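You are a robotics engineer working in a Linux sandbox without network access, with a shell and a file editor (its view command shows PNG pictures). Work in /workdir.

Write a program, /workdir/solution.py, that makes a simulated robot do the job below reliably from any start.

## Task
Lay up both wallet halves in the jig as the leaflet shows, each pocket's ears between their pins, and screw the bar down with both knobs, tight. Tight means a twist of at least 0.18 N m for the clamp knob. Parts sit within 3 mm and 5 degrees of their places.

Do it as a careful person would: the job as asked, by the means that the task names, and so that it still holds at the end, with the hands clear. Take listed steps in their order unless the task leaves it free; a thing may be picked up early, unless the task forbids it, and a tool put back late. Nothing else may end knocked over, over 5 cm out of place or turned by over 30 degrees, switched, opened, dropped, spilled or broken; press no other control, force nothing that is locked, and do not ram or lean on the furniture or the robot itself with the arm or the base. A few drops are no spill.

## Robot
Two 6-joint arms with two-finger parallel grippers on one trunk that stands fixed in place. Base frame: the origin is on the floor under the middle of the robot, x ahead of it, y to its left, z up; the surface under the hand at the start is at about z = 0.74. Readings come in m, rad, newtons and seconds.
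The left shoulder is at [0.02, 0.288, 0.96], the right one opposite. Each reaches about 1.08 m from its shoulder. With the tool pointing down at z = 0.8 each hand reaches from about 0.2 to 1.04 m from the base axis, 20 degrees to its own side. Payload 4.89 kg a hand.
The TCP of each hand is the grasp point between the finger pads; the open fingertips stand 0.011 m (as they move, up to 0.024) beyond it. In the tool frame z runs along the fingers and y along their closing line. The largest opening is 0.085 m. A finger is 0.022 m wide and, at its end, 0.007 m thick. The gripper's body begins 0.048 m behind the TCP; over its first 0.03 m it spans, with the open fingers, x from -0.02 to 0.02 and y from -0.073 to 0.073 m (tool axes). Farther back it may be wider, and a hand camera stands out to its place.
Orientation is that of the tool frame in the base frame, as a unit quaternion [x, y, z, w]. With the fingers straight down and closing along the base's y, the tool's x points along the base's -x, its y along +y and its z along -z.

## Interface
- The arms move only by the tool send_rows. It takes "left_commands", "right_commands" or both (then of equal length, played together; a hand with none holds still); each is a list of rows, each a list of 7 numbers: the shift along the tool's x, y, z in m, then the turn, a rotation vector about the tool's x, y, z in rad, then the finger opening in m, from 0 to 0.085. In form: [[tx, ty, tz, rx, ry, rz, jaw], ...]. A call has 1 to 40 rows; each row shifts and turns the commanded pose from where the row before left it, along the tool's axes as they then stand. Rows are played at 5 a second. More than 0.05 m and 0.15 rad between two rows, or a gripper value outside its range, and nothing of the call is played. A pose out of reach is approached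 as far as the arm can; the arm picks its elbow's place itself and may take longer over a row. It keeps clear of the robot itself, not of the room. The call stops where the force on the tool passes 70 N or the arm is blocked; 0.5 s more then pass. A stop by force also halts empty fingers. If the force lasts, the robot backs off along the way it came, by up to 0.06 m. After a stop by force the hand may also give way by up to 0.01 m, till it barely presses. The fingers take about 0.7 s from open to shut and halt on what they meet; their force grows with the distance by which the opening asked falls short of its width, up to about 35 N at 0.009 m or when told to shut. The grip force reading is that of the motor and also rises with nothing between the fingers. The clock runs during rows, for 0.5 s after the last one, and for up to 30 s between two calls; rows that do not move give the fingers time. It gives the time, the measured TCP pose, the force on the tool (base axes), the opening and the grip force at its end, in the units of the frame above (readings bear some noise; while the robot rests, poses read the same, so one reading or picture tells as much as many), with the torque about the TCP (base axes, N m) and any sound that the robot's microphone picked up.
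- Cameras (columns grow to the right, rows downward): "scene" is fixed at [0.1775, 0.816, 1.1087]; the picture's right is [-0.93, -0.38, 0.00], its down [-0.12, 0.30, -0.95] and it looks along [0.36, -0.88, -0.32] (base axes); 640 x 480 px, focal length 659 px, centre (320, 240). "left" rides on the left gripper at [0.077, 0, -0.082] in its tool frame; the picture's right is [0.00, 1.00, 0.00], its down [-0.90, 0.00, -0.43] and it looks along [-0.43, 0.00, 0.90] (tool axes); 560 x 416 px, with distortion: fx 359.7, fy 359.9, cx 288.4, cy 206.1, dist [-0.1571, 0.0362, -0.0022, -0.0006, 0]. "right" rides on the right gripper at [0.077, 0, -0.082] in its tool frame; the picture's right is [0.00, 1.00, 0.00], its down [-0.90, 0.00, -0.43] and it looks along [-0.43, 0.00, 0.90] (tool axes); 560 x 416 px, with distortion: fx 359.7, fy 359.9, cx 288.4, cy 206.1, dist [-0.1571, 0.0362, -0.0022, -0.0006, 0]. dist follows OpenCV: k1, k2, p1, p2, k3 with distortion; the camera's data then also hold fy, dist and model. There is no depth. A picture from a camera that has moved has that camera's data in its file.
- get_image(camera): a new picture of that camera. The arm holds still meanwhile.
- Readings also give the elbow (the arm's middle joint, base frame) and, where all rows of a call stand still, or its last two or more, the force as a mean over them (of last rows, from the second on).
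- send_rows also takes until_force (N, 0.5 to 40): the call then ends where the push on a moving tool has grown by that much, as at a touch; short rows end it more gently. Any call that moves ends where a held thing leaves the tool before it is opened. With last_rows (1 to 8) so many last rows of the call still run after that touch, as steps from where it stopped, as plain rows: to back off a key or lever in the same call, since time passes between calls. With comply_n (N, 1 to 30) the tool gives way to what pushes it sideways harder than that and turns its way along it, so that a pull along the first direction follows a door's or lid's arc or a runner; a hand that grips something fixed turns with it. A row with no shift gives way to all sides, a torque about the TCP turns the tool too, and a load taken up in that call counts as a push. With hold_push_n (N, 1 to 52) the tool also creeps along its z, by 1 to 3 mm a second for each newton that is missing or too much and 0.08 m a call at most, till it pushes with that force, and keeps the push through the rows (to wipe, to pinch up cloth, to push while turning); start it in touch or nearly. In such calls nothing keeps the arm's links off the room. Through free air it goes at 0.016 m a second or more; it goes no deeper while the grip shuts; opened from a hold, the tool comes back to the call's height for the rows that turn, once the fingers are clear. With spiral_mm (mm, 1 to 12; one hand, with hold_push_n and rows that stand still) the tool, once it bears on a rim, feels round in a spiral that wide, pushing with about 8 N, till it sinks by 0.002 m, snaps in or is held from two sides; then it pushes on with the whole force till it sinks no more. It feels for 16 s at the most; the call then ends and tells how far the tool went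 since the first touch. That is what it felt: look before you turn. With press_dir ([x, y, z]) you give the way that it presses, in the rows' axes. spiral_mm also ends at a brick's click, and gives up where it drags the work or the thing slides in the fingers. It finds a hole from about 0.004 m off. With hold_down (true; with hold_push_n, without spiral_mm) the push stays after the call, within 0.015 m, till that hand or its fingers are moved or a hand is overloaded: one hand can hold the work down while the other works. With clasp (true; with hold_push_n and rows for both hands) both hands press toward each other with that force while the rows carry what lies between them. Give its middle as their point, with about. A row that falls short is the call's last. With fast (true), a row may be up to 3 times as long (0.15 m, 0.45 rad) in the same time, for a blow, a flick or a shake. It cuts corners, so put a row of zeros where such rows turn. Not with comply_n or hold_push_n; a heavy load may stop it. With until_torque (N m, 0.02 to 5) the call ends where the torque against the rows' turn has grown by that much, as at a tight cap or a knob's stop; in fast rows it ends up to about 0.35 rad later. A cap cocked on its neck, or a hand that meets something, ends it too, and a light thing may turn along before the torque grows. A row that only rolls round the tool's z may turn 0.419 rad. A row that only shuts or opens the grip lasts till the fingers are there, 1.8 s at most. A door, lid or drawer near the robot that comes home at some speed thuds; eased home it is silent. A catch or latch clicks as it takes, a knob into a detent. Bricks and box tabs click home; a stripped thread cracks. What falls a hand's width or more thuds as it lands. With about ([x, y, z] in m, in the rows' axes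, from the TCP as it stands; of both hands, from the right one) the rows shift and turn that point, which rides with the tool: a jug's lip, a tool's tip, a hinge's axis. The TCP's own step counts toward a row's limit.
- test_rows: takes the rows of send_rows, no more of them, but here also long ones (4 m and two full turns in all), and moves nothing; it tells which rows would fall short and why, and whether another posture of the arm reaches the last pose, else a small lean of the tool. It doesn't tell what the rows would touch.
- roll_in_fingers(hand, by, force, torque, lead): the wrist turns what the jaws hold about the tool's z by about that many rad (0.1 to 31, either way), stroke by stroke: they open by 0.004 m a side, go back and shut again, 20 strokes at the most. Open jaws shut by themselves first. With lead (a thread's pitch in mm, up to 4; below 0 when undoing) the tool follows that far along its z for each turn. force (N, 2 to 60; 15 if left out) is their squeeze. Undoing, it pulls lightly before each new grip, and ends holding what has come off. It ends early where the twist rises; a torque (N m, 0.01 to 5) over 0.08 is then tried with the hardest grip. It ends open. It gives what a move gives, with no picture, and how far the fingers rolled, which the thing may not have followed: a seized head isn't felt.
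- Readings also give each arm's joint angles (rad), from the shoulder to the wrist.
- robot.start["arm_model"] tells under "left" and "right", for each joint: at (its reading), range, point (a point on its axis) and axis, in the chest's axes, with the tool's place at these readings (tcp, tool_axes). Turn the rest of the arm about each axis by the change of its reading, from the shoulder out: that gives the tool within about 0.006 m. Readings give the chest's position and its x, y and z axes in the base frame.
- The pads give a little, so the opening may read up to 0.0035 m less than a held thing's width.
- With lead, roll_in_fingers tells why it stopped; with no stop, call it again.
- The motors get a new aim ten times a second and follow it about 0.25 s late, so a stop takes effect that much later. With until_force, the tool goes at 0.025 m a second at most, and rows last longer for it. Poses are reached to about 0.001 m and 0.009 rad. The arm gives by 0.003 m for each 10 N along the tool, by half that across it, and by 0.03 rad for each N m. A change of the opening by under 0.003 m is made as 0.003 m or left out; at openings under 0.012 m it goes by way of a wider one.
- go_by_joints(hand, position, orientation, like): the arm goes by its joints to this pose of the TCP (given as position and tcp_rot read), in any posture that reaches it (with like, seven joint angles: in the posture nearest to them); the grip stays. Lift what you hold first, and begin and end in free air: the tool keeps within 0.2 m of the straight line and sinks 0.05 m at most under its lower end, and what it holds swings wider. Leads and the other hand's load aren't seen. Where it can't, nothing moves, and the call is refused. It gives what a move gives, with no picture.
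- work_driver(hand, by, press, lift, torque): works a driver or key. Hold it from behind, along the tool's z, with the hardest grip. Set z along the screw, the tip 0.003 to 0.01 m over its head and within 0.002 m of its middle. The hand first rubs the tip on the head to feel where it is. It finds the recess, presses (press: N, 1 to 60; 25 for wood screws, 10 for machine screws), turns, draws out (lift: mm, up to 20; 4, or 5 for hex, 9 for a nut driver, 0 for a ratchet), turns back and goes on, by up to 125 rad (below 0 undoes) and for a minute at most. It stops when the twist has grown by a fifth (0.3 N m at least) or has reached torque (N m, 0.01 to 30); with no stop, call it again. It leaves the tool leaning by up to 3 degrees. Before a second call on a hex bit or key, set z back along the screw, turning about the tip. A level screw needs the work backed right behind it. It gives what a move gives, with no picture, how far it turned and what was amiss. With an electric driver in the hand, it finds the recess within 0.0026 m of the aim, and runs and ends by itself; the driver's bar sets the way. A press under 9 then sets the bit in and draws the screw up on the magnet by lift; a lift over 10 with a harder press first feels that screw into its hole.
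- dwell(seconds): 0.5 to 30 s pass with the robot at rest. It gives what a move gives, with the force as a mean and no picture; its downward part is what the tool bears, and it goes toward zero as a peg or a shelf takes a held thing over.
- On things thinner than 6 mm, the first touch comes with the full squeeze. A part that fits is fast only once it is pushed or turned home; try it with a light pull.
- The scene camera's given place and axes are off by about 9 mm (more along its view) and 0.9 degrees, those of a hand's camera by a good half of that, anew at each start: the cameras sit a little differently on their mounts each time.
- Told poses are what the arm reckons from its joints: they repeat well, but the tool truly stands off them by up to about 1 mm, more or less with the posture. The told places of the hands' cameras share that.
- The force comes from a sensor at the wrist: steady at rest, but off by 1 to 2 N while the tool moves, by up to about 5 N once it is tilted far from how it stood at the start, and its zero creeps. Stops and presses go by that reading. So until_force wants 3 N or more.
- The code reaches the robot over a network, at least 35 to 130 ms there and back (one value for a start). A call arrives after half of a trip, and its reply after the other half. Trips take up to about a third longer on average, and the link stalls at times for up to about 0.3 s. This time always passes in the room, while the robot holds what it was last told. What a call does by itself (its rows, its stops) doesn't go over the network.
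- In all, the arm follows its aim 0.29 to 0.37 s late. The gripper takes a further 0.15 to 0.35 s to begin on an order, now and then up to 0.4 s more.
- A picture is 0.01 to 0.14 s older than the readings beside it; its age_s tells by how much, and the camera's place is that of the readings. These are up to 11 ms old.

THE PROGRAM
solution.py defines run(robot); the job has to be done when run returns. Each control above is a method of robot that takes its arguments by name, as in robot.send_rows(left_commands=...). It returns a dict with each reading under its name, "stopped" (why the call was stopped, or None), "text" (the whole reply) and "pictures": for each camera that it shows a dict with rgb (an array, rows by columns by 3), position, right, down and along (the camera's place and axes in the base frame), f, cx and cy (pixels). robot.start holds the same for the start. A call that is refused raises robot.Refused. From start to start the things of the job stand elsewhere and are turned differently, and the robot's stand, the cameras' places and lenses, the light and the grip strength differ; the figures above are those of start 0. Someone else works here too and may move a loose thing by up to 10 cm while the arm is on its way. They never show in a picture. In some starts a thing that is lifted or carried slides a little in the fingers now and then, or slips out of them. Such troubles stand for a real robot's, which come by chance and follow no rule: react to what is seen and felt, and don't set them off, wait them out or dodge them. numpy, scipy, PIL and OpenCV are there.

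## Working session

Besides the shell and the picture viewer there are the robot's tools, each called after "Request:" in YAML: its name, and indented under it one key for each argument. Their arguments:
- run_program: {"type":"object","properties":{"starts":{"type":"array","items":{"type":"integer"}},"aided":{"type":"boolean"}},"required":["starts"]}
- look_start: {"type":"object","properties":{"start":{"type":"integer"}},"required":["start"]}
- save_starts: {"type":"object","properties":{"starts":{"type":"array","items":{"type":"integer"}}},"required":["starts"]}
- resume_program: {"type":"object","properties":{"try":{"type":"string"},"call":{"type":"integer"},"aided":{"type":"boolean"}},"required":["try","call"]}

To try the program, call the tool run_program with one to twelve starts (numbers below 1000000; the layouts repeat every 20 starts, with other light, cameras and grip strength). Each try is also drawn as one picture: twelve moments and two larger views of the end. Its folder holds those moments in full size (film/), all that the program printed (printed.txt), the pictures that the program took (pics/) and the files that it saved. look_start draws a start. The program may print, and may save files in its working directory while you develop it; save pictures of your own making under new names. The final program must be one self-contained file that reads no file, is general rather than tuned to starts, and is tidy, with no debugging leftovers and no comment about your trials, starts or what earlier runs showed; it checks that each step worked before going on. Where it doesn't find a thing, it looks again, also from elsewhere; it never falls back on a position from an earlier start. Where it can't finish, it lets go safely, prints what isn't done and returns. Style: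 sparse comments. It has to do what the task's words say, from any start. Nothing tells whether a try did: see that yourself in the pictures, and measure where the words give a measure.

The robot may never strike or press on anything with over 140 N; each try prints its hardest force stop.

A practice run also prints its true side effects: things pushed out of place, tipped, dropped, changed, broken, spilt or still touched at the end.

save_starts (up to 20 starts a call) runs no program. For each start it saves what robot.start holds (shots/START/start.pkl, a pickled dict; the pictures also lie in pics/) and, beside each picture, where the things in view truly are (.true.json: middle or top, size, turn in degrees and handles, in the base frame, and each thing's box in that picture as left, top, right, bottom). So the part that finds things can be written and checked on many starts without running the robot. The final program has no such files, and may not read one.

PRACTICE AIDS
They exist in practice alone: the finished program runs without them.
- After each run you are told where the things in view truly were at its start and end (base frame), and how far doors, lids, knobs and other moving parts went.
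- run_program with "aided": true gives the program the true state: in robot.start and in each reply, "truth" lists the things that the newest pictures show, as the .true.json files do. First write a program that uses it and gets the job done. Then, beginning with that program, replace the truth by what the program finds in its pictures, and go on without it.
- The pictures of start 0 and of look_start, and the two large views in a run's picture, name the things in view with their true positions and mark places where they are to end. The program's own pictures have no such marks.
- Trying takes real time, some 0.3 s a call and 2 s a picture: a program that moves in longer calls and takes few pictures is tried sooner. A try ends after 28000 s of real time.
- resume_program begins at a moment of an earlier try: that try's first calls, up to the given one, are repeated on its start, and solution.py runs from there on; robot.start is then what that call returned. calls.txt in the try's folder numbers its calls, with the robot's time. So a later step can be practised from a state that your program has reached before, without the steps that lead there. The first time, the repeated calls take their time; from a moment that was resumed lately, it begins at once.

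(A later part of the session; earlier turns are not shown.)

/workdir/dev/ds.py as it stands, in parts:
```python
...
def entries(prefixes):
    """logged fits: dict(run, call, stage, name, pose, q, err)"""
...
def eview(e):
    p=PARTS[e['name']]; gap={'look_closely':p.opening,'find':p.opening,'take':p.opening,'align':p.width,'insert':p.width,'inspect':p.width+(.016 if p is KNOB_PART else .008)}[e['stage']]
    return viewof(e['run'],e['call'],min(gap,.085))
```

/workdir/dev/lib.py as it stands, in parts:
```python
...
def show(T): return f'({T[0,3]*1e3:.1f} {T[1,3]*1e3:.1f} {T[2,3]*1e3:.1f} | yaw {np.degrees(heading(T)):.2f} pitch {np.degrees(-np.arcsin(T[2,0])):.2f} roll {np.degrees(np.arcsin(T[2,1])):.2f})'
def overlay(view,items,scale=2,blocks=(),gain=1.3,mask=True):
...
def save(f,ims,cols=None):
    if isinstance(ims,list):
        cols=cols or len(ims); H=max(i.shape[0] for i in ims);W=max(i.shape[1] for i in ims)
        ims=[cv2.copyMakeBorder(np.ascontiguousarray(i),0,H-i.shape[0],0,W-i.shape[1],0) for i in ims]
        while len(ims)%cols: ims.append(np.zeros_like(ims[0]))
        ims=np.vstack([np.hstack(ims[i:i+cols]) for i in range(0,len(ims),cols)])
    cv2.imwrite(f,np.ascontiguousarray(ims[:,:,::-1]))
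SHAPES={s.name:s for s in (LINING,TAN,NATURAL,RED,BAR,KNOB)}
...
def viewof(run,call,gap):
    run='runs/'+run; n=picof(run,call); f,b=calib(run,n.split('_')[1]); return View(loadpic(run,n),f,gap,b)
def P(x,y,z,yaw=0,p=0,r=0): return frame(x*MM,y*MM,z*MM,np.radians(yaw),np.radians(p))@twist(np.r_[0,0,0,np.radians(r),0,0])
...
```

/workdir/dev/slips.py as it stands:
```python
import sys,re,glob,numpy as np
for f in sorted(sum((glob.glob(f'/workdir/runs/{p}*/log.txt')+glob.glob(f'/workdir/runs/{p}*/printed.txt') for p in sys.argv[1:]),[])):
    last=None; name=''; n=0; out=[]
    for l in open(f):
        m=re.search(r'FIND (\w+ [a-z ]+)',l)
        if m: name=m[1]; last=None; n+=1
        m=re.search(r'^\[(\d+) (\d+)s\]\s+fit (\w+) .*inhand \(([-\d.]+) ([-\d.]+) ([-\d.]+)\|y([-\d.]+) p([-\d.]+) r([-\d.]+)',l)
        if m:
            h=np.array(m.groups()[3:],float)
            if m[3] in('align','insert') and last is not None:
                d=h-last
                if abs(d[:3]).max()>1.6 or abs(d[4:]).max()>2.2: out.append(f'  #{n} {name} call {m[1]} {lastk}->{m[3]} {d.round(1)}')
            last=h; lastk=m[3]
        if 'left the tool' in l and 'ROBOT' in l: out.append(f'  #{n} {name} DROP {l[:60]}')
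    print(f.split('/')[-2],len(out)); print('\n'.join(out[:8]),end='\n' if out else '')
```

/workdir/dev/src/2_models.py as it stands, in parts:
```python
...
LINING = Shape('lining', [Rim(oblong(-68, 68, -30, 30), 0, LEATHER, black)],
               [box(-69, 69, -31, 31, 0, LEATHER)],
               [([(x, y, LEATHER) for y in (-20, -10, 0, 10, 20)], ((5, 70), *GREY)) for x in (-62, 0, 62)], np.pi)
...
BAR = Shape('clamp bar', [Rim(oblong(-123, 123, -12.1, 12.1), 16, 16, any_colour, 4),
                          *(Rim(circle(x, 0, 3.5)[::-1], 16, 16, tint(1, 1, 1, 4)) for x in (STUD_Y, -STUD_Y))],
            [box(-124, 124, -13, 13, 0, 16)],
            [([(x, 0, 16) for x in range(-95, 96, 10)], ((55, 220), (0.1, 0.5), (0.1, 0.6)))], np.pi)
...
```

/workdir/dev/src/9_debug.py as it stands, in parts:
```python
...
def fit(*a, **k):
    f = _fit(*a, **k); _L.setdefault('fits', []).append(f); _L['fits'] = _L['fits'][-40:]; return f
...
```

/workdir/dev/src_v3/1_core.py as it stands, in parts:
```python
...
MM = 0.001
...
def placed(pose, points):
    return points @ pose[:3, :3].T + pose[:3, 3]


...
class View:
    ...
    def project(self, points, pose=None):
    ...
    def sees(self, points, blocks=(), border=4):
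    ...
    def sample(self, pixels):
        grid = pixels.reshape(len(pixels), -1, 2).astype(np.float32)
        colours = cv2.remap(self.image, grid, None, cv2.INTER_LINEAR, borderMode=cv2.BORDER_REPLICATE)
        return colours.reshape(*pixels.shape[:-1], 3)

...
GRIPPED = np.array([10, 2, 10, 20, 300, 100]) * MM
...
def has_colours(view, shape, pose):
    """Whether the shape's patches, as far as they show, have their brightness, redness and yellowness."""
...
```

Request:
run_program:
  starts: [70,71,72,73,74,75,76,77,78,79,80,81]
  aided: true

```text
start 70: the program ran to its end; ended at 973 s after 348 calls; force stops 0; side effects: none; picture: runs/025_start70/film.png
truly, at the start (base frame, m): wallet jig middle [0.575, 0.02, 0.77], turned -90.0 degrees; black lining middle [0.568, 0.433, 0.759], turned -89.0 degrees; tan skived pocket middle [0.435, 0.329, 0.759], turned -89.0 degrees; natural skived pocket middle [0.437, 0.227, 0.759], turned -89.0 degrees; tan skived pocket middle [0.434, 0.431, 0.759], turned -89.0 degrees; red tooled pocket middle [0.549, 0.331, 0.759], turned -89.0 degrees; black lining middle [0.569, -0.412, 0.759], turned -86.0 degrees; tan skived pocket middle [0.436, -0.422, 0.759], turned -86.0 degrees; natural skived pocket middle [0.42, -0.218, 0.759], turned -86.0 degrees; tan skived pocket middle [0.428, -0.32, 0.759], turned -86.0 degrees; red tooled pocket middle [0.542, -0.311, 0.759], turned -86.0 degrees; clamp bar middle [0.667, -0.302, 0.757], turned -86.0 degrees; clamp knob middle [0.551, 0.229, 0.757], turned -89.0 degrees; clamp knob middle [0.521, -0.204, 0.757], turned 119.0 degrees; parts board middle [0.53, -0.312, 0.749], turned -86.0 degrees; parts board middle [0.537, 0.331, 0.749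], turned -89.0 degrees
truly, at the end (base frame, m): wallet jig middle [0.574, 0.02, 0.77], turned -90.0 degrees; black lining middle [0.575, 0.077, 0.768], turned -90.0 degrees; tan skived pocket middle [0.557, 0.076, 0.773], turned -90.0 degrees; natural skived pocket middle [0.571, 0.076, 0.771], turned -90.0 degrees; tan skived pocket middle [0.585, 0.077, 0.769], turned -90.0 degrees; red tooled pocket middle [0.547, 0.076, 0.774], turned -90.0 degrees; black lining middle [0.576, -0.035, 0.768], turned -90.0 degrees; tan skived pocket middle [0.557, -0.037, 0.773], turned -89.0 degrees; natural skived pocket middle [0.571, -0.037, 0.771], turned -89.0 degrees; tan skived pocket middle [0.584, -0.037, 0.769], turned -90.0 degrees; red tooled pocket middle [0.547, -0.036, 0.774], turned -89.0 degrees; clamp bar middle [0.551, 0.02, 0.783], turned -90.0 degrees; clamp knob middle [0.552, 0.13, 0.799], turned -125.0 degrees; clamp knob middle [0.552, -0.09, 0.799], turned 105.0 degrees; parts board middle [0.53, -0.312, 0.749], turned -86.0 degrees; parts board middle [0.537, 0.331, 0.749], turned -89.0 degrees

start 71: the program ran to its end; ended at 1120 s after 403 calls; force stops 0; side effects: none; picture: runs/025_start71/film.png
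truly, at the start (base frame, m): wallet jig middle [0.725, 0.02, 0.77], turned -90.0 degrees; black lining middle [0.73, 0.419, 0.759], turned -90.0 degrees; tan skived pocket middle [0.596, 0.317, 0.759], turned -90.0 degrees; natural skived pocket middle [0.596, 0.215, 0.759], turned -90.0 degrees; tan skived pocket middle [0.596, 0.419, 0.759], turned -90.0 degrees; red tooled pocket middle [0.71, 0.317, 0.759], turned -90.0 degrees; black lining middle [0.7, -0.404, 0.759], turned -92.0 degrees; tan skived pocket middle [0.566, -0.399, 0.759], turned -92.0 degrees; natural skived pocket middle [0.574, -0.195, 0.759], turned -92.0 degrees; tan skived pocket middle [0.57, -0.297, 0.759], turned -92.0 degrees; red tooled pocket middle [0.684, -0.301, 0.759], turned -92.0 degrees; clamp bar middle [0.81, -0.306, 0.757], turned -92.0 degrees; clamp knob middle [0.71, 0.215, 0.757], turned -90.0 degrees; clamp knob middle [0.688, -0.2, 0.757], turned -92.0 degrees; parts board middle [0.672, -0.301, 0.749], turned -92.0 degrees; parts board middle [0.698, 0.317, 0.749], turned -90.0 degrees
truly, at the end (base frame, m): wallet jig middle [0.724, 0.02, 0.77], turned -90.0 degrees; black lining middle [0.726, 0.076, 0.768], turned -90.0 degrees; tan skived pocket middle [0.707, 0.076, 0.773], turned -90.0 degrees; natural skived pocket middle [0.721, 0.076, 0.771], turned -90.0 degrees; tan skived pocket middle [0.735, 0.076, 0.769], turned -90.0 degrees; red tooled pocket middle [0.697, 0.076, 0.774], turned -90.0 degrees; black lining middle [0.726, -0.036, 0.768], turned -90.0 degrees; tan skived pocket middle [0.734, -0.037, 0.769], turned -90.0 degrees; natural skived pocket middle [0.721, -0.037, 0.771], turned -89.0 degrees; tan skived pocket middle [0.706, -0.037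, 0.773], turned -90.0 degrees; red tooled pocket middle [0.696, -0.036, 0.774], turned -90.0 degrees; clamp bar middle [0.702, 0.019, 0.783], turned -90.0 degrees; clamp knob middle [0.702, 0.13, 0.799], turned -129.0 degrees; clamp knob middle [0.702, -0.09, 0.799], turned -124.0 degrees; parts board middle [0.672, -0.301, 0.749], turned -92.0 degrees; parts board middle [0.698, 0.317, 0.749], turned -90.0 degrees
256 the clamp bar has moved
266 the clamp bar has moved
283 the clamp bar is not seen in the fingers
303 the clamp bar has moved

start 72: the program ran to its end; ended at 1020 s after 350 calls; force stops 0; side effects: none; picture: runs/025_start72/film.png
truly, at the start (base frame, m): wallet jig middle [0.625, 0.02, 0.77], turned -90.0 degrees; black lining middle [0.614, 0.43, 0.759], turned -93.0 degrees; tan skived pocket middle [0.475, 0.335, 0.759], turned -93.0 degrees; natural skived pocket middle [0.47, 0.233, 0.759], turned -93.0 degrees; tan skived pocket middle [0.481, 0.436, 0.759], turned -93.0 degrees; red tooled pocket middle [0.589, 0.329, 0.759], turned -93.0 degrees; black lining middle [0.621, -0.39, 0.759], turned -91.0 degrees; tan skived pocket middle [0.487, -0.388, 0.759], turned -91.0 degrees; natural skived pocket middle [0.489, -0.184, 0.759], turned -91.0 degrees; tan skived pocket middle [0.488, -0.286, 0.759], turned -91.0 degrees; red tooled pocket middle [0.602, -0.288, 0.759], turned -91.0 degrees; clamp bar middle [0.728, -0.289, 0.757], turned -91.0 degrees; clamp knob middle [0.584, 0.227, 0.757], turned -93.0 degrees; clamp knob middle [0.603, -0.186, 0.757], turned -91.0 degrees; parts board middle [0.577, 0.33, 0.749], turned -93.0 degrees; parts board middle [0.59, -0.287, 0.749], turned -91.0 degrees
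truly, at the end (base frame, m): wallet jig middle [0.624, 0.02, 0.77], turned -90.0 degrees; black lining middle [0.626, 0.077, 0.768], turned -90.0 degrees; tan skived pocket middle [0.607, 0.075, 0.772], turned -90.0 degrees; natural skived pocket middle [0.621, 0.075, 0.771], turned -90.0 degrees; tan skived pocket middle [0.635, 0.075, 0.769], turned -90.0 degrees; red tooled pocket middle [0.597, 0.076, 0.774], turned -90.0 degrees; black lining middle [0.626, -0.036, 0.768], turned -90.0 degrees; tan skived pocket middle [0.635, -0.037, 0.77], turned -90.0 degrees; natural skived pocket middle [0.621, -0.037, 0.771], turned -89.0 degrees; tan skived pocket middle [0.607, -0.037, 0.772], turned -89.0 degrees; red tooled pocket middle [0.597, -0.036, 0.774], turned -90.0 degrees; clamp bar middle [0.602, 0.02, 0.783], turned -90.0 degrees; clamp knob middle [0.602, 0.13, 0.799], turned -124.0 degrees; clamp knob middle [0.602, -0.09, 0.799], turned -79.0 degrees; parts board middle [0.577, 0.33, 0.749], turned -93.0 degrees; parts board middle [0.59, -0.287, 0.749], turned -91.0 degrees
313 the knob has moved

start 73: the program ran to its end; ended at 942 s after 340 calls; force stops 0; side effects: none; picture: runs/025_start73/film.png
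truly, at the start (base frame, m): wallet jig middle [0.575, 0.02, 0.77], turned -90.0 degrees; black lining middle [0.566, 0.419, 0.759], turned -90.0 degrees; tan skived pocket middle [0.431, 0.317, 0.759], turned -90.0 degrees; natural skived pocket middle [0.431, 0.215, 0.759], turned -90.0 degrees; tan skived pocket middle [0.432, 0.419, 0.759], turned -90.0 degrees; red tooled pocket middle [0.545, 0.317, 0.759], turned -90.0 degrees; black lining middle [0.579, -0.391, 0.759], turned -91.0 degrees; tan skived pocket middle [0.445, -0.39, 0.759], turned -91.0 degrees; natural skived pocket middle [0.447, -0.186, 0.759], turned -91.0 degrees; tan skived pocket middle [0.446, -0.288, 0.759], turned -91.0 degrees; red tooled pocket middle [0.56, -0.289, 0.759], turned -91.0 degrees; clamp bar middle [0.686, -0.291, 0.757], turned -91.0 degrees; clamp knob middle [0.545, 0.215, 0.757], turned -90.0 degrees; clamp knob middle [0.561, -0.187, 0.757], turned -91.0 degrees; parts board middle [0.548, -0.289, 0.749], turned -91.0 degrees; parts board middle [0.533, 0.317, 0.749], turned -90.0 degrees
truly, at the end (base frame, m): wallet jig middle [0.574, 0.021, 0.77], turned -90.0 degrees; black lining middle [0.576, 0.077, 0.768], turned -90.0 degrees; tan skived pocket middle [0.585, 0.077, 0.769], turned -90.0 degrees; natural skived pocket middle [0.571, 0.077, 0.771], turned -90.0 degrees; tan skived pocket middle [0.557, 0.076, 0.773], turned -90.0 degrees; red tooled pocket middle [0.547, 0.077, 0.774], turned -90.0 degrees; black lining middle [0.576, -0.034, 0.768], turned -90.0 degrees; tan skived pocket middle [0.584, -0.036, 0.769], turned -90.0 degrees; natural skived pocket middle [0.571, -0.036, 0.771], turned -89.0 degrees; tan skived pocket middle [0.556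, -0.035, 0.772], turned -89.0 degrees; red tooled pocket middle [0.547, -0.035, 0.774], turned -90.0 degrees; clamp bar middle [0.552, 0.021, 0.783], turned -90.0 degrees; clamp knob middle [0.552, 0.131, 0.799], turned -123.0 degrees; clamp knob middle [0.552, -0.089, 0.799], turned -120.0 degrees; parts board middle [0.533, 0.317, 0.749], turned -90.0 degrees; parts board middle [0.548, -0.289, 0.749], turned -91.0 degrees

start 74: the program ran to its end; ended at 942 s after 342 calls; force stops 0; side effects: none; picture: runs/025_start74/film.png
truly, at the start (base frame, m): wallet jig middle [0.525, 0.02, 0.77], turned -90.0 degrees; black lining middle [0.52, 0.423, 0.759], turned -90.0 degrees; tan skived pocket middle [0.386, 0.321, 0.759], turned -90.0 degrees; natural skived pocket middle [0.386, 0.219, 0.759], turned -90.0 degrees; tan skived pocket middle [0.386, 0.423, 0.759], turned -90.0 degrees; red tooled pocket middle [0.5, 0.321, 0.759], turned -90.0 degrees; black lining middle [0.532, -0.387, 0.759], turned -90.0 degrees; tan skived pocket middle [0.398, -0.387, 0.759], turned -90.0 degrees; natural skived pocket middle [0.398, -0.183, 0.759], turned -90.0 degrees; tan skived pocket middle [0.398, -0.285, 0.759], turned -90.0 degrees; red tooled pocket middle [0.512, -0.285, 0.759], turned -90.0 degrees; clamp bar middle [0.638, -0.285, 0.757], turned -90.0 degrees; clamp knob middle [0.5, 0.219, 0.757], turned -90.0 degrees; clamp knob middle [0.512, -0.183, 0.757], turned -90.0 degrees; parts board middle [0.5, -0.285, 0.749], turned -90.0 degrees; wallet leaflet middle [0.781, -0.026, 0.873], turned -92.0 degrees
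truly, at the end (base frame, m): wallet jig middle [0.524, 0.021, 0.77], turned -90.0 degrees; black lining middle [0.526, 0.077, 0.768], turned -90.0 degrees; tan skived pocket middle [0.507, 0.076, 0.772], turned -90.0 degrees; natural skived pocket middle [0.521, 0.076, 0.771], turned -90.0 degrees; tan skived pocket middle [0.535, 0.075, 0.769], turned -90.0 degrees; red tooled pocket middle [0.497, 0.076, 0.774], turned -90.0 degrees; black lining middle [0.526, -0.035, 0.768], turned -90.0 degrees; tan skived pocket middle [0.506, -0.037, 0.773], turned -89.0 degrees; natural skived pocket middle [0.52, -0.037, 0.771], turned -89.0 degrees; tan skived pocket middle [0.534, -0.037, 0.769], turned -90.0 degrees; red tooled pocket middle [0.496, -0.036, 0.774], turned -90.0 degrees; clamp bar middle [0.502, 0.02, 0.783], turned -90.0 degrees; clamp knob middle [0.502, 0.131, 0.799], turned -136.0 degrees; clamp knob middle [0.501, -0.089, 0.799], turned -132.0 degrees; parts board middle [0.488, 0.321, 0.749], turned -90.0 degrees; parts board middle [0.5, -0.285, 0.749], turned -90.0 degrees

start 75: the program ran to its end; ended at 979 s after 340 calls; force stops 0; side effects: none; picture: runs/025_start75/film.png
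truly, at the start (base frame, m): wallet jig middle [0.625, 0.02, 0.77], turned -90.0 degrees; black lining middle [0.628, 0.431, 0.759], turned -94.0 degrees; tan skived pocket middle [0.487, 0.339, 0.759], turned -94.0 degrees; natural skived pocket middle [0.479, 0.238, 0.759], turned -94.0 degrees; tan skived pocket middle [0.494, 0.441, 0.759], turned -94.0 degrees; red tooled pocket middle [0.6, 0.331, 0.759], turned -94.0 degrees; black lining middle [0.61, -0.406, 0.759], turned -91.0 degrees; tan skived pocket middle [0.476, -0.403, 0.759], turned -91.0 degrees; natural skived pocket middle [0.481, -0.199, 0.759], turned -91.0 degrees; tan skived pocket middle [0.478, -0.301, 0.759], turned -91.0 degrees; red tooled pocket middle [0.592, -0.303, 0.759], turned -91.0 degrees; clamp bar middle [0.718, -0.306, 0.757], turned -91.0 degrees; clamp knob middle [0.593, 0.229, 0.757], turned -94.0 degrees; clamp knob middle [0.595, -0.201, 0.757], turned -91.0 degrees; parts board middle [0.58, -0.303, 0.749], turned -91.0 degrees; parts board middle [0.589, 0.332, 0.749], turned -94.0 degrees
truly, at the end (base frame, m): wallet jig middle [0.625, 0.02, 0.77], turned -90.0 degrees; black lining middle [0.626, 0.076, 0.768], turned -90.0 degrees; tan skived pocket middle [0.636, 0.076, 0.769], turned -90.0 degrees; natural skived pocket middle [0.622, 0.077, 0.771], turned -90.0 degrees; tan skived pocket middle [0.608, 0.076, 0.773], turned -90.0 degrees; red tooled pocket middle [0.597, 0.076, 0.774], turned -90.0 degrees; black lining middle [0.627, -0.036, 0.768], turned -90.0 degrees; tan skived pocket middle [0.608, -0.036, 0.773], turned -90.0 degrees; natural skived pocket middle [0.622, -0.035, 0.771], turned -90.0 degrees; tan skived pocket middle [0.636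, -0.035, 0.769], turned -90.0 degrees; red tooled pocket middle [0.598, -0.036, 0.774], turned -90.0 degrees; clamp bar middle [0.603, 0.02, 0.783], turned -90.0 degrees; clamp knob middle [0.603, 0.13, 0.799], turned -125.0 degrees; clamp knob middle [0.603, -0.09, 0.799], turned -128.0 degrees; parts board middle [0.58, -0.303, 0.749], turned -91.0 degrees; parts board middle [0.589, 0.332, 0.749], turned -94.0 degrees

start 76: the program ran to its end; ended at 976 s after 340 calls; force stops 0; side effects: none; picture: runs/025_start76/film.png
truly, at the start (base frame, m): wallet jig middle [0.575, 0.02, 0.77], turned -90.0 degrees; black lining middle [0.579, 0.444, 0.759], turned -92.0 degrees; tan skived pocket middle [0.441, 0.347, 0.759], turned -92.0 degrees; natural skived pocket middle [0.438, 0.245, 0.759], turned -92.0 degrees; tan skived pocket middle [0.445, 0.449, 0.759], turned -92.0 degrees; red tooled pocket middle [0.555, 0.343, 0.759], turned -92.0 degrees; black lining middle [0.562, -0.411, 0.759], turned -88.0 degrees; tan skived pocket middle [0.428, -0.415, 0.759], turned -88.0 degrees; natural skived pocket middle [0.421, -0.211, 0.759], turned -88.0 degrees; tan skived pocket middle [0.425, -0.313, 0.759], turned -88.0 degrees; red tooled pocket middle [0.539, -0.309, 0.759], turned -88.0 degrees; clamp bar middle [0.665, -0.305, 0.757], turned -88.0 degrees; clamp knob middle [0.552, 0.241, 0.757], turned -92.0 degrees; clamp knob middle [0.535, -0.207, 0.757], turned -88.0 degrees; parts board middle [0.527, -0.31, 0.749], turned -88.0 degrees; parts board middle [0.543, 0.343, 0.749], turned -92.0 degrees
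truly, at the end (base frame, m): wallet jig middle [0.574, 0.021, 0.77], turned -90.0 degrees; black lining middle [0.576, 0.078, 0.768], turned -90.0 degrees; tan skived pocket middle [0.558, 0.076, 0.773], turned -89.0 degrees; natural skived pocket middle [0.571, 0.076, 0.771], turned -90.0 degrees; tan skived pocket middle [0.585, 0.076, 0.769], turned -90.0 degrees; red tooled pocket middle [0.547, 0.077, 0.774], turned -90.0 degrees; black lining middle [0.576, -0.034, 0.768], turned -90.0 degrees; tan skived pocket middle [0.585, -0.036, 0.769], turned -90.0 degrees; natural skived pocket middle [0.571, -0.036, 0.771], turned -90.0 degrees; tan skived pocket middle [0.557, -0.036, 0.773], turned -90.0 degrees; red tooled pocket middle [0.547, -0.035, 0.774], turned -90.0 degrees; clamp bar middle [0.552, 0.021, 0.783], turned -90.0 degrees; clamp knob middle [0.553, 0.132, 0.799], turned -121.0 degrees; clamp knob middle [0.552, -0.088, 0.799], turned -125.0 degrees; parts board middle [0.527, -0.31, 0.749], turned -88.0 degrees; parts board middle [0.543, 0.343, 0.749], turned -92.0 degrees

start 77: the program ran to its end; ended at 940 s after 340 calls; force stops 0; side effects: none; picture: runs/025_start77/film.png
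truly, at the start (base frame, m): wallet jig middle [0.575, -0.03, 0.77], turned -90.0 degrees; black lining middle [0.563, 0.394, 0.759], turned -92.0 degrees; tan skived pocket middle [0.426, 0.295, 0.759], turned -92.0 degrees; natural skived pocket middle [0.424, 0.193, 0.759], turned -92.0 degrees; tan skived pocket middle [0.429, 0.397, 0.759], turned -92.0 degrees; red tooled pocket middle [0.54, 0.292, 0.759], turned -92.0 degrees; black lining middle [0.558, -0.454, 0.759], turned -93.0 degrees; tan skived pocket middle [0.425, -0.446, 0.759], turned -93.0 degrees; natural skived pocket middle [0.437, -0.242, 0.759], turned -93.0 degrees; tan skived pocket middle [0.431, -0.344, 0.759], turned -93.0 degrees; red tooled pocket middle [0.545, -0.351, 0.759], turned -93.0 degrees; clamp bar middle [0.67, -0.358, 0.757], turned -93.0 degrees; clamp knob middle [0.538, 0.19, 0.757], turned -92.0 degrees; clamp knob middle [0.538, -0.241, 0.757], turned -63.0 degrees; parts board middle [0.533, -0.35, 0.749], turned -93.0 degrees; parts board middle [0.528, 0.293, 0.749], turned -92.0 degrees
truly, at the end (base frame, m): wallet jig middle [0.574, -0.029, 0.77], turned -90.0 degrees; black lining middle [0.576, 0.026, 0.768], turned -90.0 degrees; tan skived pocket middle [0.586, 0.027, 0.769], turned -90.0 degrees; natural skived pocket middle [0.572, 0.026, 0.771], turned -90.0 degrees; tan skived pocket middle [0.558, 0.027, 0.773], turned -90.0 degrees; red tooled pocket middle [0.547, 0.027, 0.774], turned -90.0 degrees; black lining middle [0.576, -0.085, 0.768], turned -90.0 degrees; tan skived pocket middle [0.557, -0.086, 0.772], turned -90.0 degrees; natural skived pocket middle [0.571, -0.086, 0.771], turned -90.0 degrees; tan skived pocket middle [0.585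, -0.086, 0.769], turned -89.0 degrees; red tooled pocket middle [0.547, -0.086, 0.774], turned -90.0 degrees; clamp bar middle [0.553, -0.03, 0.783], turned -90.0 degrees; clamp knob middle [0.552, 0.081, 0.799], turned -119.0 degrees; clamp knob middle [0.552, -0.139, 0.799], turned -77.0 degrees; parts board middle [0.533, -0.35, 0.749], turned -93.0 degrees; parts board middle [0.528, 0.293, 0.749], turned -92.0 degrees

start 78: the program ran to its end; ended at 962 s after 346 calls; force stops 0; side effects: none; picture: runs/025_start78/film.png
truly, at the start (base frame, m): wallet jig middle [0.725, 0.02, 0.77], turned -90.0 degrees; black lining middle [0.729, 0.441, 0.759], turned -93.0 degrees; tan skived pocket middle [0.59, 0.347, 0.759], turned -93.0 degrees; natural skived pocket middle [0.584, 0.245, 0.759], turned -93.0 degrees; tan skived pocket middle [0.596, 0.449, 0.759], turned -93.0 degrees; red tooled pocket middle [0.703, 0.34, 0.759], turned -93.0 degrees; black lining middle [0.71, -0.396, 0.759], turned -92.0 degrees; tan skived pocket middle [0.576, -0.391, 0.759], turned -92.0 degrees; natural skived pocket middle [0.585, -0.187, 0.759], turned -92.0 degrees; tan skived pocket middle [0.581, -0.289, 0.759], turned -92.0 degrees; red tooled pocket middle [0.695, -0.294, 0.759], turned -92.0 degrees; clamp bar middle [0.82, -0.299, 0.757], turned -92.0 degrees; clamp knob middle [0.697, 0.238, 0.757], turned -93.0 degrees; clamp knob middle [0.695, -0.18, 0.757], turned -103.0 degrees; parts board middle [0.691, 0.341, 0.749], turned -93.0 degrees; parts board middle [0.683, -0.293, 0.749], turned -92.0 degrees
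truly, at the end (base frame, m): wallet jig middle [0.724, 0.02, 0.77], turned -90.0 degrees; black lining middle [0.726, 0.076, 0.768], turned -90.0 degrees; tan skived pocket middle [0.707, 0.076, 0.773], turned -90.0 degrees; natural skived pocket middle [0.722, 0.076, 0.771], turned -90.0 degrees; tan skived pocket middle [0.736, 0.076, 0.769], turned -90.0 degrees; red tooled pocket middle [0.697, 0.076, 0.774], turned -90.0 degrees; black lining middle [0.726, -0.036, 0.768], turned -90.0 degrees; tan skived pocket middle [0.735, -0.037, 0.769], turned -90.0 degrees; natural skived pocket middle [0.721, -0.037, 0.771], turned -90.0 degrees; tan skived pocket middle [0.707, -0.037, 0.772], turned -90.0 degrees; red tooled pocket middle [0.697, -0.037, 0.774], turned -90.0 degrees; clamp bar middle [0.703, 0.019, 0.783], turned -90.0 degrees; clamp knob middle [0.702, 0.13, 0.799], turned -120.0 degrees; clamp knob middle [0.702, -0.09, 0.799], turned -119.0 degrees; parts board middle [0.683, -0.293, 0.749], turned -92.0 degrees; parts board middle [0.691, 0.341, 0.749], turned -93.0 degrees

start 79: the program ran to its end; ended at 1010 s after 342 calls; force stops 0; side effects: none; picture: runs/025_start79/film.png
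truly, at the start (base frame, m): wallet jig middle [0.675, -0.08, 0.77], turned -90.0 degrees; black lining middle [0.675, 0.327, 0.759], turned -89.0 degrees; tan skived pocket middle [0.543, 0.222, 0.759], turned -89.0 degrees; natural skived pocket middle [0.545, 0.12, 0.759], turned -89.0 degrees; tan skived pocket middle [0.541, 0.324, 0.759], turned -89.0 degrees; red tooled pocket middle [0.657, 0.224, 0.759], turned -89.0 degrees; black lining middle [0.664, -0.488, 0.759], turned -89.0 degrees; tan skived pocket middle [0.53, -0.491, 0.759], turned -89.0 degrees; natural skived pocket middle [0.526, -0.287, 0.759], turned -89.0 degrees; tan skived pocket middle [0.528, -0.389, 0.759], turned -89.0 degrees; red tooled pocket middle [0.642, -0.387, 0.759], turned -89.0 degrees; clamp bar middle [0.768, -0.384, 0.757], turned -89.0 degrees; clamp knob middle [0.659, 0.122, 0.757], turned -89.0 degrees; clamp knob middle [0.621, -0.294, 0.757], turned -145.0 degrees; parts board middle [0.645, 0.224, 0.749], turned -89.0 degrees; parts board middle [0.63, -0.387, 0.749], turned -89.0 degrees
truly, at the end (base frame, m): wallet jig middle [0.674, -0.079, 0.77], turned -90.0 degrees; black lining middle [0.676, -0.023, 0.768], turned -90.0 degrees; tan skived pocket middle [0.657, -0.024, 0.773], turned -90.0 degrees; natural skived pocket middle [0.671, -0.024, 0.771], turned -90.0 degrees; tan skived pocket middle [0.685, -0.024, 0.769], turned -90.0 degrees; red tooled pocket middle [0.646, -0.023, 0.774], turned -90.0 degrees; black lining middle [0.675, -0.135, 0.768], turned -90.0 degrees; tan skived pocket middle [0.684, -0.136, 0.769], turned -90.0 degrees; natural skived pocket middle [0.67, -0.136, 0.771], turned -89.0 degrees; tan skived pocket middle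 [0.657, -0.136, 0.773], turned -89.0 degrees; red tooled pocket middle [0.646, -0.135, 0.774], turned -90.0 degrees; clamp bar middle [0.651, -0.08, 0.783], turned -90.0 degrees; clamp knob middle [0.652, 0.031, 0.799], turned -126.0 degrees; clamp knob middle [0.651, -0.189, 0.799], turned -169.0 degrees; parts board middle [0.63, -0.387, 0.749], turned -89.0 degrees; parts board middle [0.645, 0.224, 0.749], turned -89.0 degrees

start 80: the program ran to its end; ended at 1065 s after 379 calls; force stops 0; side effects: none; picture: runs/025_start80/film.png
truly, at the start (base frame, m): wallet jig middle [0.625, -0.08, 0.77], turned -90.0 degrees; black lining middle [0.612, 0.331, 0.759], turned -93.0 degrees; tan skived pocket middle [0.473, 0.236, 0.759], turned -93.0 degrees; natural skived pocket middle [0.468, 0.134, 0.759], turned -93.0 degrees; tan skived pocket middle [0.478, 0.338, 0.759], turned -93.0 degrees; red tooled pocket middle [0.587, 0.23, 0.759], turned -93.0 degrees; black lining middle [0.606, -0.492, 0.759], turned -93.0 degrees; tan skived pocket middle [0.472, -0.486, 0.759], turned -93.0 degrees; natural skived pocket middle [0.482, -0.282, 0.759], turned -93.0 degrees; tan skived pocket middle [0.477, -0.384, 0.759], turned -93.0 degrees; red tooled pocket middle [0.591, -0.39, 0.759], turned -93.0 degrees; clamp bar middle [0.716, -0.396, 0.757], turned -93.0 degrees; clamp knob middle [0.582, 0.128, 0.757], turned -93.0 degrees; clamp knob middle [0.596, -0.288, 0.757], turned -93.0 degrees; parts board middle [0.579, -0.389, 0.749], turned -93.0 degrees; parts board middle [0.575, 0.231, 0.749], turned -93.0 degrees
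truly, at the end (base frame, m): wallet jig middle [0.625, -0.08, 0.77], turned -90.0 degrees; black lining middle [0.626, -0.024, 0.768], turned -90.0 degrees; tan skived pocket middle [0.636, -0.024, 0.769], turned -90.0 degrees; natural skived pocket middle [0.622, -0.024, 0.771], turned -90.0 degrees; tan skived pocket middle [0.608, -0.024, 0.773], turned -90.0 degrees; red tooled pocket middle [0.598, -0.024, 0.774], turned -90.0 degrees; black lining middle [0.627, -0.136, 0.768], turned -90.0 degrees; tan skived pocket middle [0.608, -0.136, 0.773], turned -90.0 degrees; natural skived pocket middle [0.622, -0.136, 0.771], turned -90.0 degrees; tan skived pocket middle [0.636, -0.136, 0.769], turned -90.0 degrees; red tooled pocket middle [0.598, -0.136, 0.774], turned -90.0 degrees; clamp bar middle [0.603, -0.08, 0.783], turned -90.0 degrees; clamp knob middle [0.603, 0.03, 0.799], turned -130.0 degrees; clamp knob middle [0.603, -0.19, 0.799], turned -122.0 degrees; parts board middle [0.579, -0.389, 0.749], turned -93.0 degrees; parts board middle [0.575, 0.231, 0.749], turned -93.0 degrees
46 the lining is not seen in the fingers

start 81: the program ran to its end; ended at 1009 s after 342 calls; force stops 0; side effects: none; picture: runs/025_start81/film.png
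truly, at the start (base frame, m): wallet jig middle [0.525, 0.02, 0.77], turned -90.0 degrees; black lining middle [0.511, 0.459, 0.759], turned -85.0 degrees; tan skived pocket middle [0.386, 0.347, 0.759], turned -85.0 degrees; natural skived pocket middle [0.394, 0.245, 0.759], turned -85.0 degrees; tan skived pocket middle [0.377, 0.448, 0.759], turned -85.0 degrees; red tooled pocket middle [0.499, 0.356, 0.759], turned -85.0 degrees; black lining middle [0.51, -0.383, 0.759], turned -89.0 degrees; tan skived pocket middle [0.376, -0.386, 0.759], turned -89.0 degrees; natural skived pocket middle [0.371, -0.182, 0.759], turned -89.0 degrees; tan skived pocket middle [0.374, -0.284, 0.759], turned -89.0 degrees; red tooled pocket middle [0.488, -0.281, 0.759], turned -89.0 degrees; clamp bar middle [0.614, -0.278, 0.757], turned -89.0 degrees; clamp knob middle [0.507, 0.254, 0.757], turned -85.0 degrees; clamp knob middle [0.485, -0.179, 0.757], turned -89.0 degrees; wallet leaflet middle [0.78, 0.021, 0.873], turned -93.0 degrees; parts board middle [0.487, 0.355, 0.749], turned -85.0 degrees
truly, at the end (base frame, m): wallet jig middle [0.524, 0.021, 0.77], turned -90.0 degrees; black lining middle [0.526, 0.077, 0.768], turned -90.0 degrees; tan skived pocket middle [0.535, 0.076, 0.769], turned -89.0 degrees; natural skived pocket middle [0.521, 0.076, 0.771], turned -89.0 degrees; tan skived pocket middle [0.507, 0.076, 0.772], turned -89.0 degrees; red tooled pocket middle [0.497, 0.077, 0.774], turned -90.0 degrees; black lining middle [0.526, -0.035, 0.768], turned -90.0 degrees; tan skived pocket middle [0.507, -0.036, 0.773], turned -89.0 degrees; natural skived pocket middle [0.521, -0.036, 0.771], turned -89.0 degrees; tan skived pocket middle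 [0.535, -0.036, 0.769], turned -89.0 degrees; red tooled pocket middle [0.497, -0.035, 0.774], turned -90.0 degrees; clamp bar middle [0.502, 0.021, 0.783], turned -90.0 degrees; clamp knob middle [0.502, 0.131, 0.799], turned -127.0 degrees; clamp knob middle [0.502, -0.089, 0.799], turned -132.0 degrees; parts board middle [0.476, -0.281, 0.749], turned -89.0 degrees; parts board middle [0.487, 0.355, 0.749], turned -85.0 degrees
```

```bash
cd /workdir; awk -F'[][ ]' '$2>=250 && $2<=325' runs/025_start71/log.txt | grep -v "   jig" | cut -c1-200; echo; awk -F'[][ ]' '$2>=28 && $2<=86' runs/025_start80/log.txt | cut -c1-200; python dev/slips.py 025 | grep -v " 0$"
```

```text
[253 458s]   fit find (808.6 -306.9 749.0|y87.75 p0.00 r-0.00) q1.00/130 inhand (53.0 0.6 -108.3|y0.06 p0.06 r0.05)   TRUE err [-1.4 -0.9  0. ] yaw -92.0 tilt 0
[253 458s] FIND right clamp bar (808.6 -306.9 749.0|y87.75 p-0.00 r-0.00) q1.00/130   TRUE err [-1.4 -0.9 -0. ] yaw -92.0 tilt 0
[256 463s]   fit take None best q1.00 inhand None 
[256 463s] TROUBLE the clamp bar has moved
[259 471s] JIG True (724.6 19.0 740.0|y0.10 p-0.00 r0.00) best q0.93   TRUE err [-0.4 -1.   0. ] yaw -90.0 tilt 0
[263 484s]   fit find (808.8 -306.7 749.0|y87.74 p0.00 r0.00) q1.00/128 inhand (53.4 0.7 -108.0|y-0.04 p-0.11 r0.07)   TRUE err [-1.2 -0.7  0. ] yaw -92.0 tilt 0
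[263 484s] FIND right clamp bar (808.8 -306.7 749.0|y87.74 p-0.00 r-0.00) q1.00/128   TRUE err [-1.2 -0.7 -0. ] yaw -92.0 tilt 0
[266 488s]   fit take None best q1.00 inhand None 
[266 488s] TROUBLE the clamp bar has moved
[269 496s] JIG True (724.7 19.2 740.0|y0.10 p-0.00 r0.00) best q0.94   TRUE err [-0.3 -0.8  0. ] yaw -90.0 tilt 0
[273 510s]   fit find (808.4 -306.8 749.0|y87.78 p0.00 r0.00) q1.00/128 inhand (53.4 0.9 -107.8|y0.09 p0.06 r-0.07)   TRUE err [-1.6 -0.8  0. ] yaw -92.0 tilt 0
[273 510s] FIND right clamp bar (808.4 -306.8 749.0|y87.78 p-0.00 r-0.00) q1.00/128   TRUE err [-1.6 -0.8 -0. ] yaw -92.0 tilt 0
[276 514s]   fit take (808.2 -307.0 749.0|y87.77 p-0.00 r-0.00) q0.98/76 inhand (53.1 0.2 -28.0|y0.12 p0.07 r-0.07)   TRUE err [-1.8 -1.  -0. ] yaw -92.0 tilt 0
[281 526s]   fit align (702.6 18.2 834.3|y90.16 p4.12 r0.00) q0.95/61 inhand (52.8 0.5 -32.4|y0.09 p3.91 r-0.07)   TRUE err [-1.4 -0.2  0.3] yaw -90.0 tilt 5
[283 528s]   fit align None best q1.00 inhand None 
[283 528s] TROUBLE the clamp bar is not seen in the fingers
[290 548s] JIG True (724.8 19.2 740.0|y-0.01 p0.00 r0.00) best q0.93   TRUE err [-0.2 -0.8  0. ] yaw -90.0 tilt 0
[292 556s]   fit inspect None best q0.40 inhand None 
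[294 559s]   fit inspect None best q0.27 inhand None 
[296 561s]   fit inspect None best q0.28 inhand None 
[296 561s] INSPECT right clamp bar None
[300 573s]   fit find (808.1 -306.4 749.0|y87.90 p-0.00 r-0.00) q1.00/128 inhand (53.6 0.6 -107.7|y0.15 p-0.24 r-0.05)   TRUE err [-0.9 -0.4  0. ] yaw -92.0 tilt 0
[300 573s] FIND right clamp bar (808.1 -306.4 749.0|y87.90 p-0.00 r-0.00) q1.00/128   TRUE err [-0.9 -0.4 -0. ] yaw -92.0 tilt 0
[303 578s]   fit take None best q1.00 inhand None 
[303 578s] TROUBLE the clamp bar has moved
[306 586s] JIG True (724.5 19.1 740.0|y0.09 p-0.00 r0.00) best q0.94   TRUE err [-0.5 -0.9  0. ] yaw -90.0 tilt 0
[308 595s]   fit inspect None best q0.36 inhand None 
[310 597s]   fit inspect None best q0.28 inhand None 
[312 600s]   fit inspect None best q0.29 inhand None 
[312 600s] INSPECT right clamp bar None
[316 612s]   fit find (807.9 -306.7 749.0|y87.92 p-0.00 r0.00) q1.00/128 inhand (53.2 1.5 -107.9|y0.14 p-0.19 r-0.01)   TRUE err [-1.1 -0.7  0. ] yaw -92.0 tilt 0
[316 612s] FIND right clamp bar (807.9 -306.7 749.0|y87.92 p-0.00 r-0.00) q1.00/128   TRUE err [-1.1 -0.7 -0. ] yaw -92.0 tilt 0
[319 616s]   fit take (807.8 -306.7 749.0|y87.94 p-0.00 r-0.00) q1.00/78 inhand (53.3 0.5 -27.7|y0.17 p-0.16 r-0.00)   TRUE err [-1.2 -0.7 -0. ] yaw -92.0 tilt 0
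[324 628s]   fit align (702.1 19.3 840.5|y89.51 p-0.35 r-0.03) q0.88/58 inhand (53.4 0.3 -27.5|y-0.21 p-0.53 r0.02)   TRUE err [-0.9 -0.8  0.5] yaw -90.0 tilt 0

[33 79s]   fit find (612.0 332.4 758.0|y-2.60 p0.00 r-0.00) q1.00/130 inhand (23.1 0.3 -94.8|y-0.20 p-0.06 r-0.13)   TRUE err [ 0.   1.4 -0.2] yaw -93.0 tilt 0
[33 79s] FIND left lining (612.0 332.4 758.0|y-2.60 p0.00 r-0.00) q1.00/130   TRUE err [ 0.   1.4 -0.2] yaw -93.0 tilt 0
[36 84s]   fit take (612.0 332.8 758.0|y-2.61 p-0.10 r0.29) q0.90/79 inhand (21.5 0.3 -15.6|y-0.20 p-0.16 r0.18)   TRUE err [-0.   1.8 -0.2] yaw -93.0 tilt 0
[40 95s]   fit align (626.4 -25.3 837.3|y0.19 p6.83 r-0.84) q0.77/60 inhand (21.3 0.2 -18.5|y0.00 p6.58 r-0.77)   TRUE err [-0.5  1.7  0.1] yaw -90.0 tilt 7
[40 95s]   jig (624.8 -78.2 740.2|y0.24 p0.02 r-0.04) q0.92/232
[42 97s]   fit align (627.1 -22.0 840.5|y0.25 p-0.02 r-0.33) q0.82/64 inhand (21.3 0.3 -18.4|y-0.01 p6.62 r-1.30)   TRUE err [ 0.1  2.  -0.7] yaw -90.0 tilt 1
[42 97s]   jig (625.0 -78.2 740.0|y0.17 p0.07 r-0.05) q0.95/255
[44 99s]   fit align (621.5 -22.4 784.0|y0.27 p-0.23 r0.05) q0.83/67 inhand (16.4 0.3 -17.9|y0.01 p6.66 r-1.27)   TRUE err [-5.5  1.6 -0.2] yaw -90.0 tilt 1
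[44 99s]   jig (625.0 -78.2 740.2|y0.17 p0.06 r-0.10) q0.88/130
[46 100s]   fit align None best q0.82 inhand None 
[46 100s] TROUBLE the lining is not seen in the fingers
[50 113s]   ROBOT send_rows ["stopped in row 12 (left hand): the force on the tool changed by as much as was asked; the commanded pose now lies on the row's line, as far along as the tool got"] [0.591
[54 122s] JIG True (624.1 -78.7 740.0|y0.22 p-0.00 r0.00) best q0.96   TRUE err [-0.9  1.3  0. ] yaw -90.0 tilt 0
[56 129s]   fit inspect None best q0.32 inhand None 
[56 129s]   jig (624.9 -78.1 740.2|y0.27 p0.09 r-0.02) q0.94/245
[58 132s]   fit inspect None best q0.36 inhand None 
[58 132s]   jig (624.9 -78.2 740.3|y0.24 p0.15 r-0.01) q0.94/485
[60 135s]   fit inspect None best q0.32 inhand None 
[60 135s]   jig (624.9 -78.2 740.1|y0.23 p0.10 r0.02) q0.87/770
[60 135s] INSPECT left lining None
[65 146s]   fit find None best q0.46 inhand None 
[70 157s]   fit find (612.3 332.4 758.0|y-2.42 p0.00 r-0.00) q1.00/130 inhand (22.7 0.6 -95.0|y0.21 p-0.30 r-0.10)   TRUE err [ 0.3  1.4 -0.2] yaw -93.0 tilt 0
[70 157s] FIND left lining (612.3 332.4 758.0|y-2.42 p0.00 r-0.00) q1.00/130   TRUE err [ 0.3  1.4 -0.2] yaw -93.0 tilt 0
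[73 162s]   fit take (612.2 332.6 758.0|y-2.46 p0.00 r0.00) q0.93/81 inhand (21.5 0.4 -15.6|y0.17 p-0.27 r-0.09)   TRUE err [ 0.2  1.6 -0.2] yaw -93.0 tilt 0
[77 172s]   fit align (626.2 -22.0 840.5|y0.14 p0.50 r-0.18) q0.87/59 inhand (21.4 0.6 -15.7|y0.14 p0.02 r-0.07)   TRUE err [0.2 2.  0.3] yaw -90.0 tilt 1
[77 172s]   jig (624.8 -78.3 740.3|y0.23 p0.01 r-0.02) q0.91/231
[79 174s]   fit align (626.2 -22.2 784.9|y0.14 p0.23 r0.34) q0.89/60 inhand (21.5 0.6 -15.8|y0.14 p0.18 r0.22)   TRUE err [ 0.2  1.8 -0.3] yaw -90.0 tilt 1
[79 174s]   jig (625.0 -78.1 740.3|y0.16 p-0.00 r-0.11) q0.92/133
[82 178s]   fit insert (626.3 -22.4 771.8|y0.09 p-0.25 r0.05) q0.90/61 inhand (21.5 0.5 -15.6|y0.09 p-0.06 r0.34)   TRUE err [0.3 1.6 0.6] yaw -90.0 tilt 0
[82 178s]   inserted [ 0.6049 -0.0241  0.7878] [-0.7  0.3  0.6] 0.06
[86 183s]   fit inspect (626.4 -22.5 767.2|y0.22 p0.24 r-0.22) q0.92/120 inhand (22.0 -0.3 -70.5|y0.20 p0.42 r0.08)   TRUE err [ 0.4  1.5 -0. ] yaw -90.0 tilt 0
[86 183s]   jig (624.8 -78.1 740.1|y0.26 p0.12 r0.01) q0.89/228
[86 183s] INSPECT left lining (array([-0.2, -0.4,  0.1, -4. ,  1.9, -0.7]), np.True_)
025_start70 3
  #1 left lining  call 40 take->align [ 0.  -0.6 -3.  -0.   4.3 -0.3]
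  #8 right tan pocket  call 196 take->align [  0.   -0.5  -9.1  -0.3 -10.5   0.6]
  #13 right knob  call 323 take->align [-0.4  0.  -9.1  0.7  1.1  0. ]
025_start71 1
  #13 right clamp bar  call 281 take->align [-0.3  0.3 -4.4 -0.   3.8  0. ]
025_start74 2
  #2 right lining  call 67 align->insert [-1.7 -0.1  0.2 -0.  -0.2 -0.2]
  #3 left tan pocket  call 84 take->align [ 0.   0.2 -3.   0.2 -3.4  0.8]
025_start78 2
  #7 left tan pocket  call 172 take->align [-0.1  0.3 -3.   0.  -3.8  0.3]
  #11 right clamp bar  call 265 take->align [-0.3 -0.5 -3.2 -0.3  2.6  0.1]
025_start79 1
  #12 left knob  call 283 take->align [-1.8 -0.2  2.  -1.8  0.7 -0.5]
025_start80 2
  #1 left lining  call 40 take->align [-0.2 -0.1 -2.9  0.2  6.7 -1. ]
  #1 left lining  call 44 align->align [-4.9  0.   0.5  0.   0.   0. ]
```

```bash
cd /workdir/dev; cat > t15.py <<'E'
from ds import *
ims=[]
for run,call,pose in [('025_start80',44,P(621.5,-22.4,784.0,.27,-.23,.05)),('025_start80',44,P(626.6,-22.4,784.0,.27,-.23,.05)),('025_start80',46,None),('025_start74',67,None)]:
    v=viewof(run,call,.06)
    if pose is None:
        pose=v.hand@P(21.3,.3,-18.4,0,6.6,-1.3) if '80' in run else v.hand@P(21.5,.3,-15.6)
        pose=fit([v],LINING,pose,GRIPPED).pose
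    f=fit([v],LINING,pose,GRIPPED); print(show(inv(v.hand)@f.pose),f.quality,f.matched,has_colours(v,LINING,f.pose))
    ims.append(overlay(v,[(LINING,pose)],scale=2,gain=2.2)[200:,200:920])
save('m.png',ims,2)
def cols(view,shape,pose):
    out=[]
    for points, limits in shape.patches:
        points = placed(pose, np.array(points) * MM); points = points[view.sees(points)]
        if len(points):
            red, green, blue = np.log(np.median(view.sample(view.project(points)), 0) + 8)
            out.append([np.exp((red + green + blue) / 3) - 8, red - green, green - blue])
    return out
for c in (256,266,303): print(np.round(cols(viewof('025_start71',c,.034),BAR,P(808.6,-306.9,749,87.75)),2))
R={}
for e in entries(['022','023','024','025']):
    if e['err'] is not None and abs(e['err']).max()<3: R.setdefault(e['name'],[]).extend(cols(eview(e),SHAPES[e['name']],e['pose']))
for k,r in R.items(): print(k,len(r),np.percentile(r,[0,1,50,99,100],axis=0).T.round(2).tolist(),SHAPES[k].patches[0][1])
E
time python t15.py
```

```text
(16.3 0.3 -17.9 | yaw 0.02 pitch 6.66 roll -1.25) 0.8333333333333334 67 True
(21.8 0.3 -18.5 | yaw 0.03 pitch 6.68 roll -1.23) 0.82504105090312 65 True
(21.2 0.4 -18.2 | yaw -0.01 pitch 6.55 roll -2.19) 0.8186067019400353 63 True
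(19.8 -0.2 -15.0 | yaw 0.16 pitch -0.30 roll -0.92) 0.8007936507936507 49 True
[[50.73  0.24  0.3 ]]
[[53.47  0.23  0.3 ]]
[[50.88  0.24  0.3 ]]
lining 854 [[14.15, 19.2, 30.92, 51.7, 57.42], [-0.04, -0.0, 0.05, 0.1, 0.13], [-0.08, -0.06, -0.01, 0.05, 0.06]] ((5, 70), (-0.2, 0.26), (-0.2, 0.22))
tan pocket 703 [[28.12, 33.88, 47.81, 72.96, 82.29], [0.49, 0.53, 0.58, 0.63, 0.64], [0.33, 0.36, 0.47, 0.59, 0.67]] ((20, 115), (0.39, 0.9), (0.15, 0.95))
natural pocket 352 [[73.36, 74.63, 105.68, 155.52, 172.57], [0.24, 0.25, 0.27, 0.3, 0.3], [0.23, 0.25, 0.28, 0.31, 0.31]] ((70, 230), (0.1, 0.39), (0.1, 0.5))
red pocket 360 [[27.16, 31.06, 44.63, 69.87, 77.54], [0.84, 0.88, 1.01, 1.1, 1.12], [-0.03, 0.01, 0.06, 0.1, 0.12]] ((15, 125), (0.4, 1.6), (-0.2, 0.35))
clamp bar 168 [[55.59, 56.86, 87.5, 160.51, 172.87], [0.2, 0.2, 0.23, 0.28, 0.29], [0.24, 0.24, 0.29, 0.33, 0.33]] ((55, 220), (0.1, 0.5), (0.1, 0.6))
knob 435 [[16.57, 19.46, 31.5, 56.12, 63.04], [-0.06, -0.03, 0.01, 0.05, 0.05], [-0.1, -0.08, -0.04, -0.0, 0.01]] ((5, 125), (-0.2, 0.26), (-0.2, 0.22))
real	0m28.052s
user	0m25.161s
sys	0m1.027s
```

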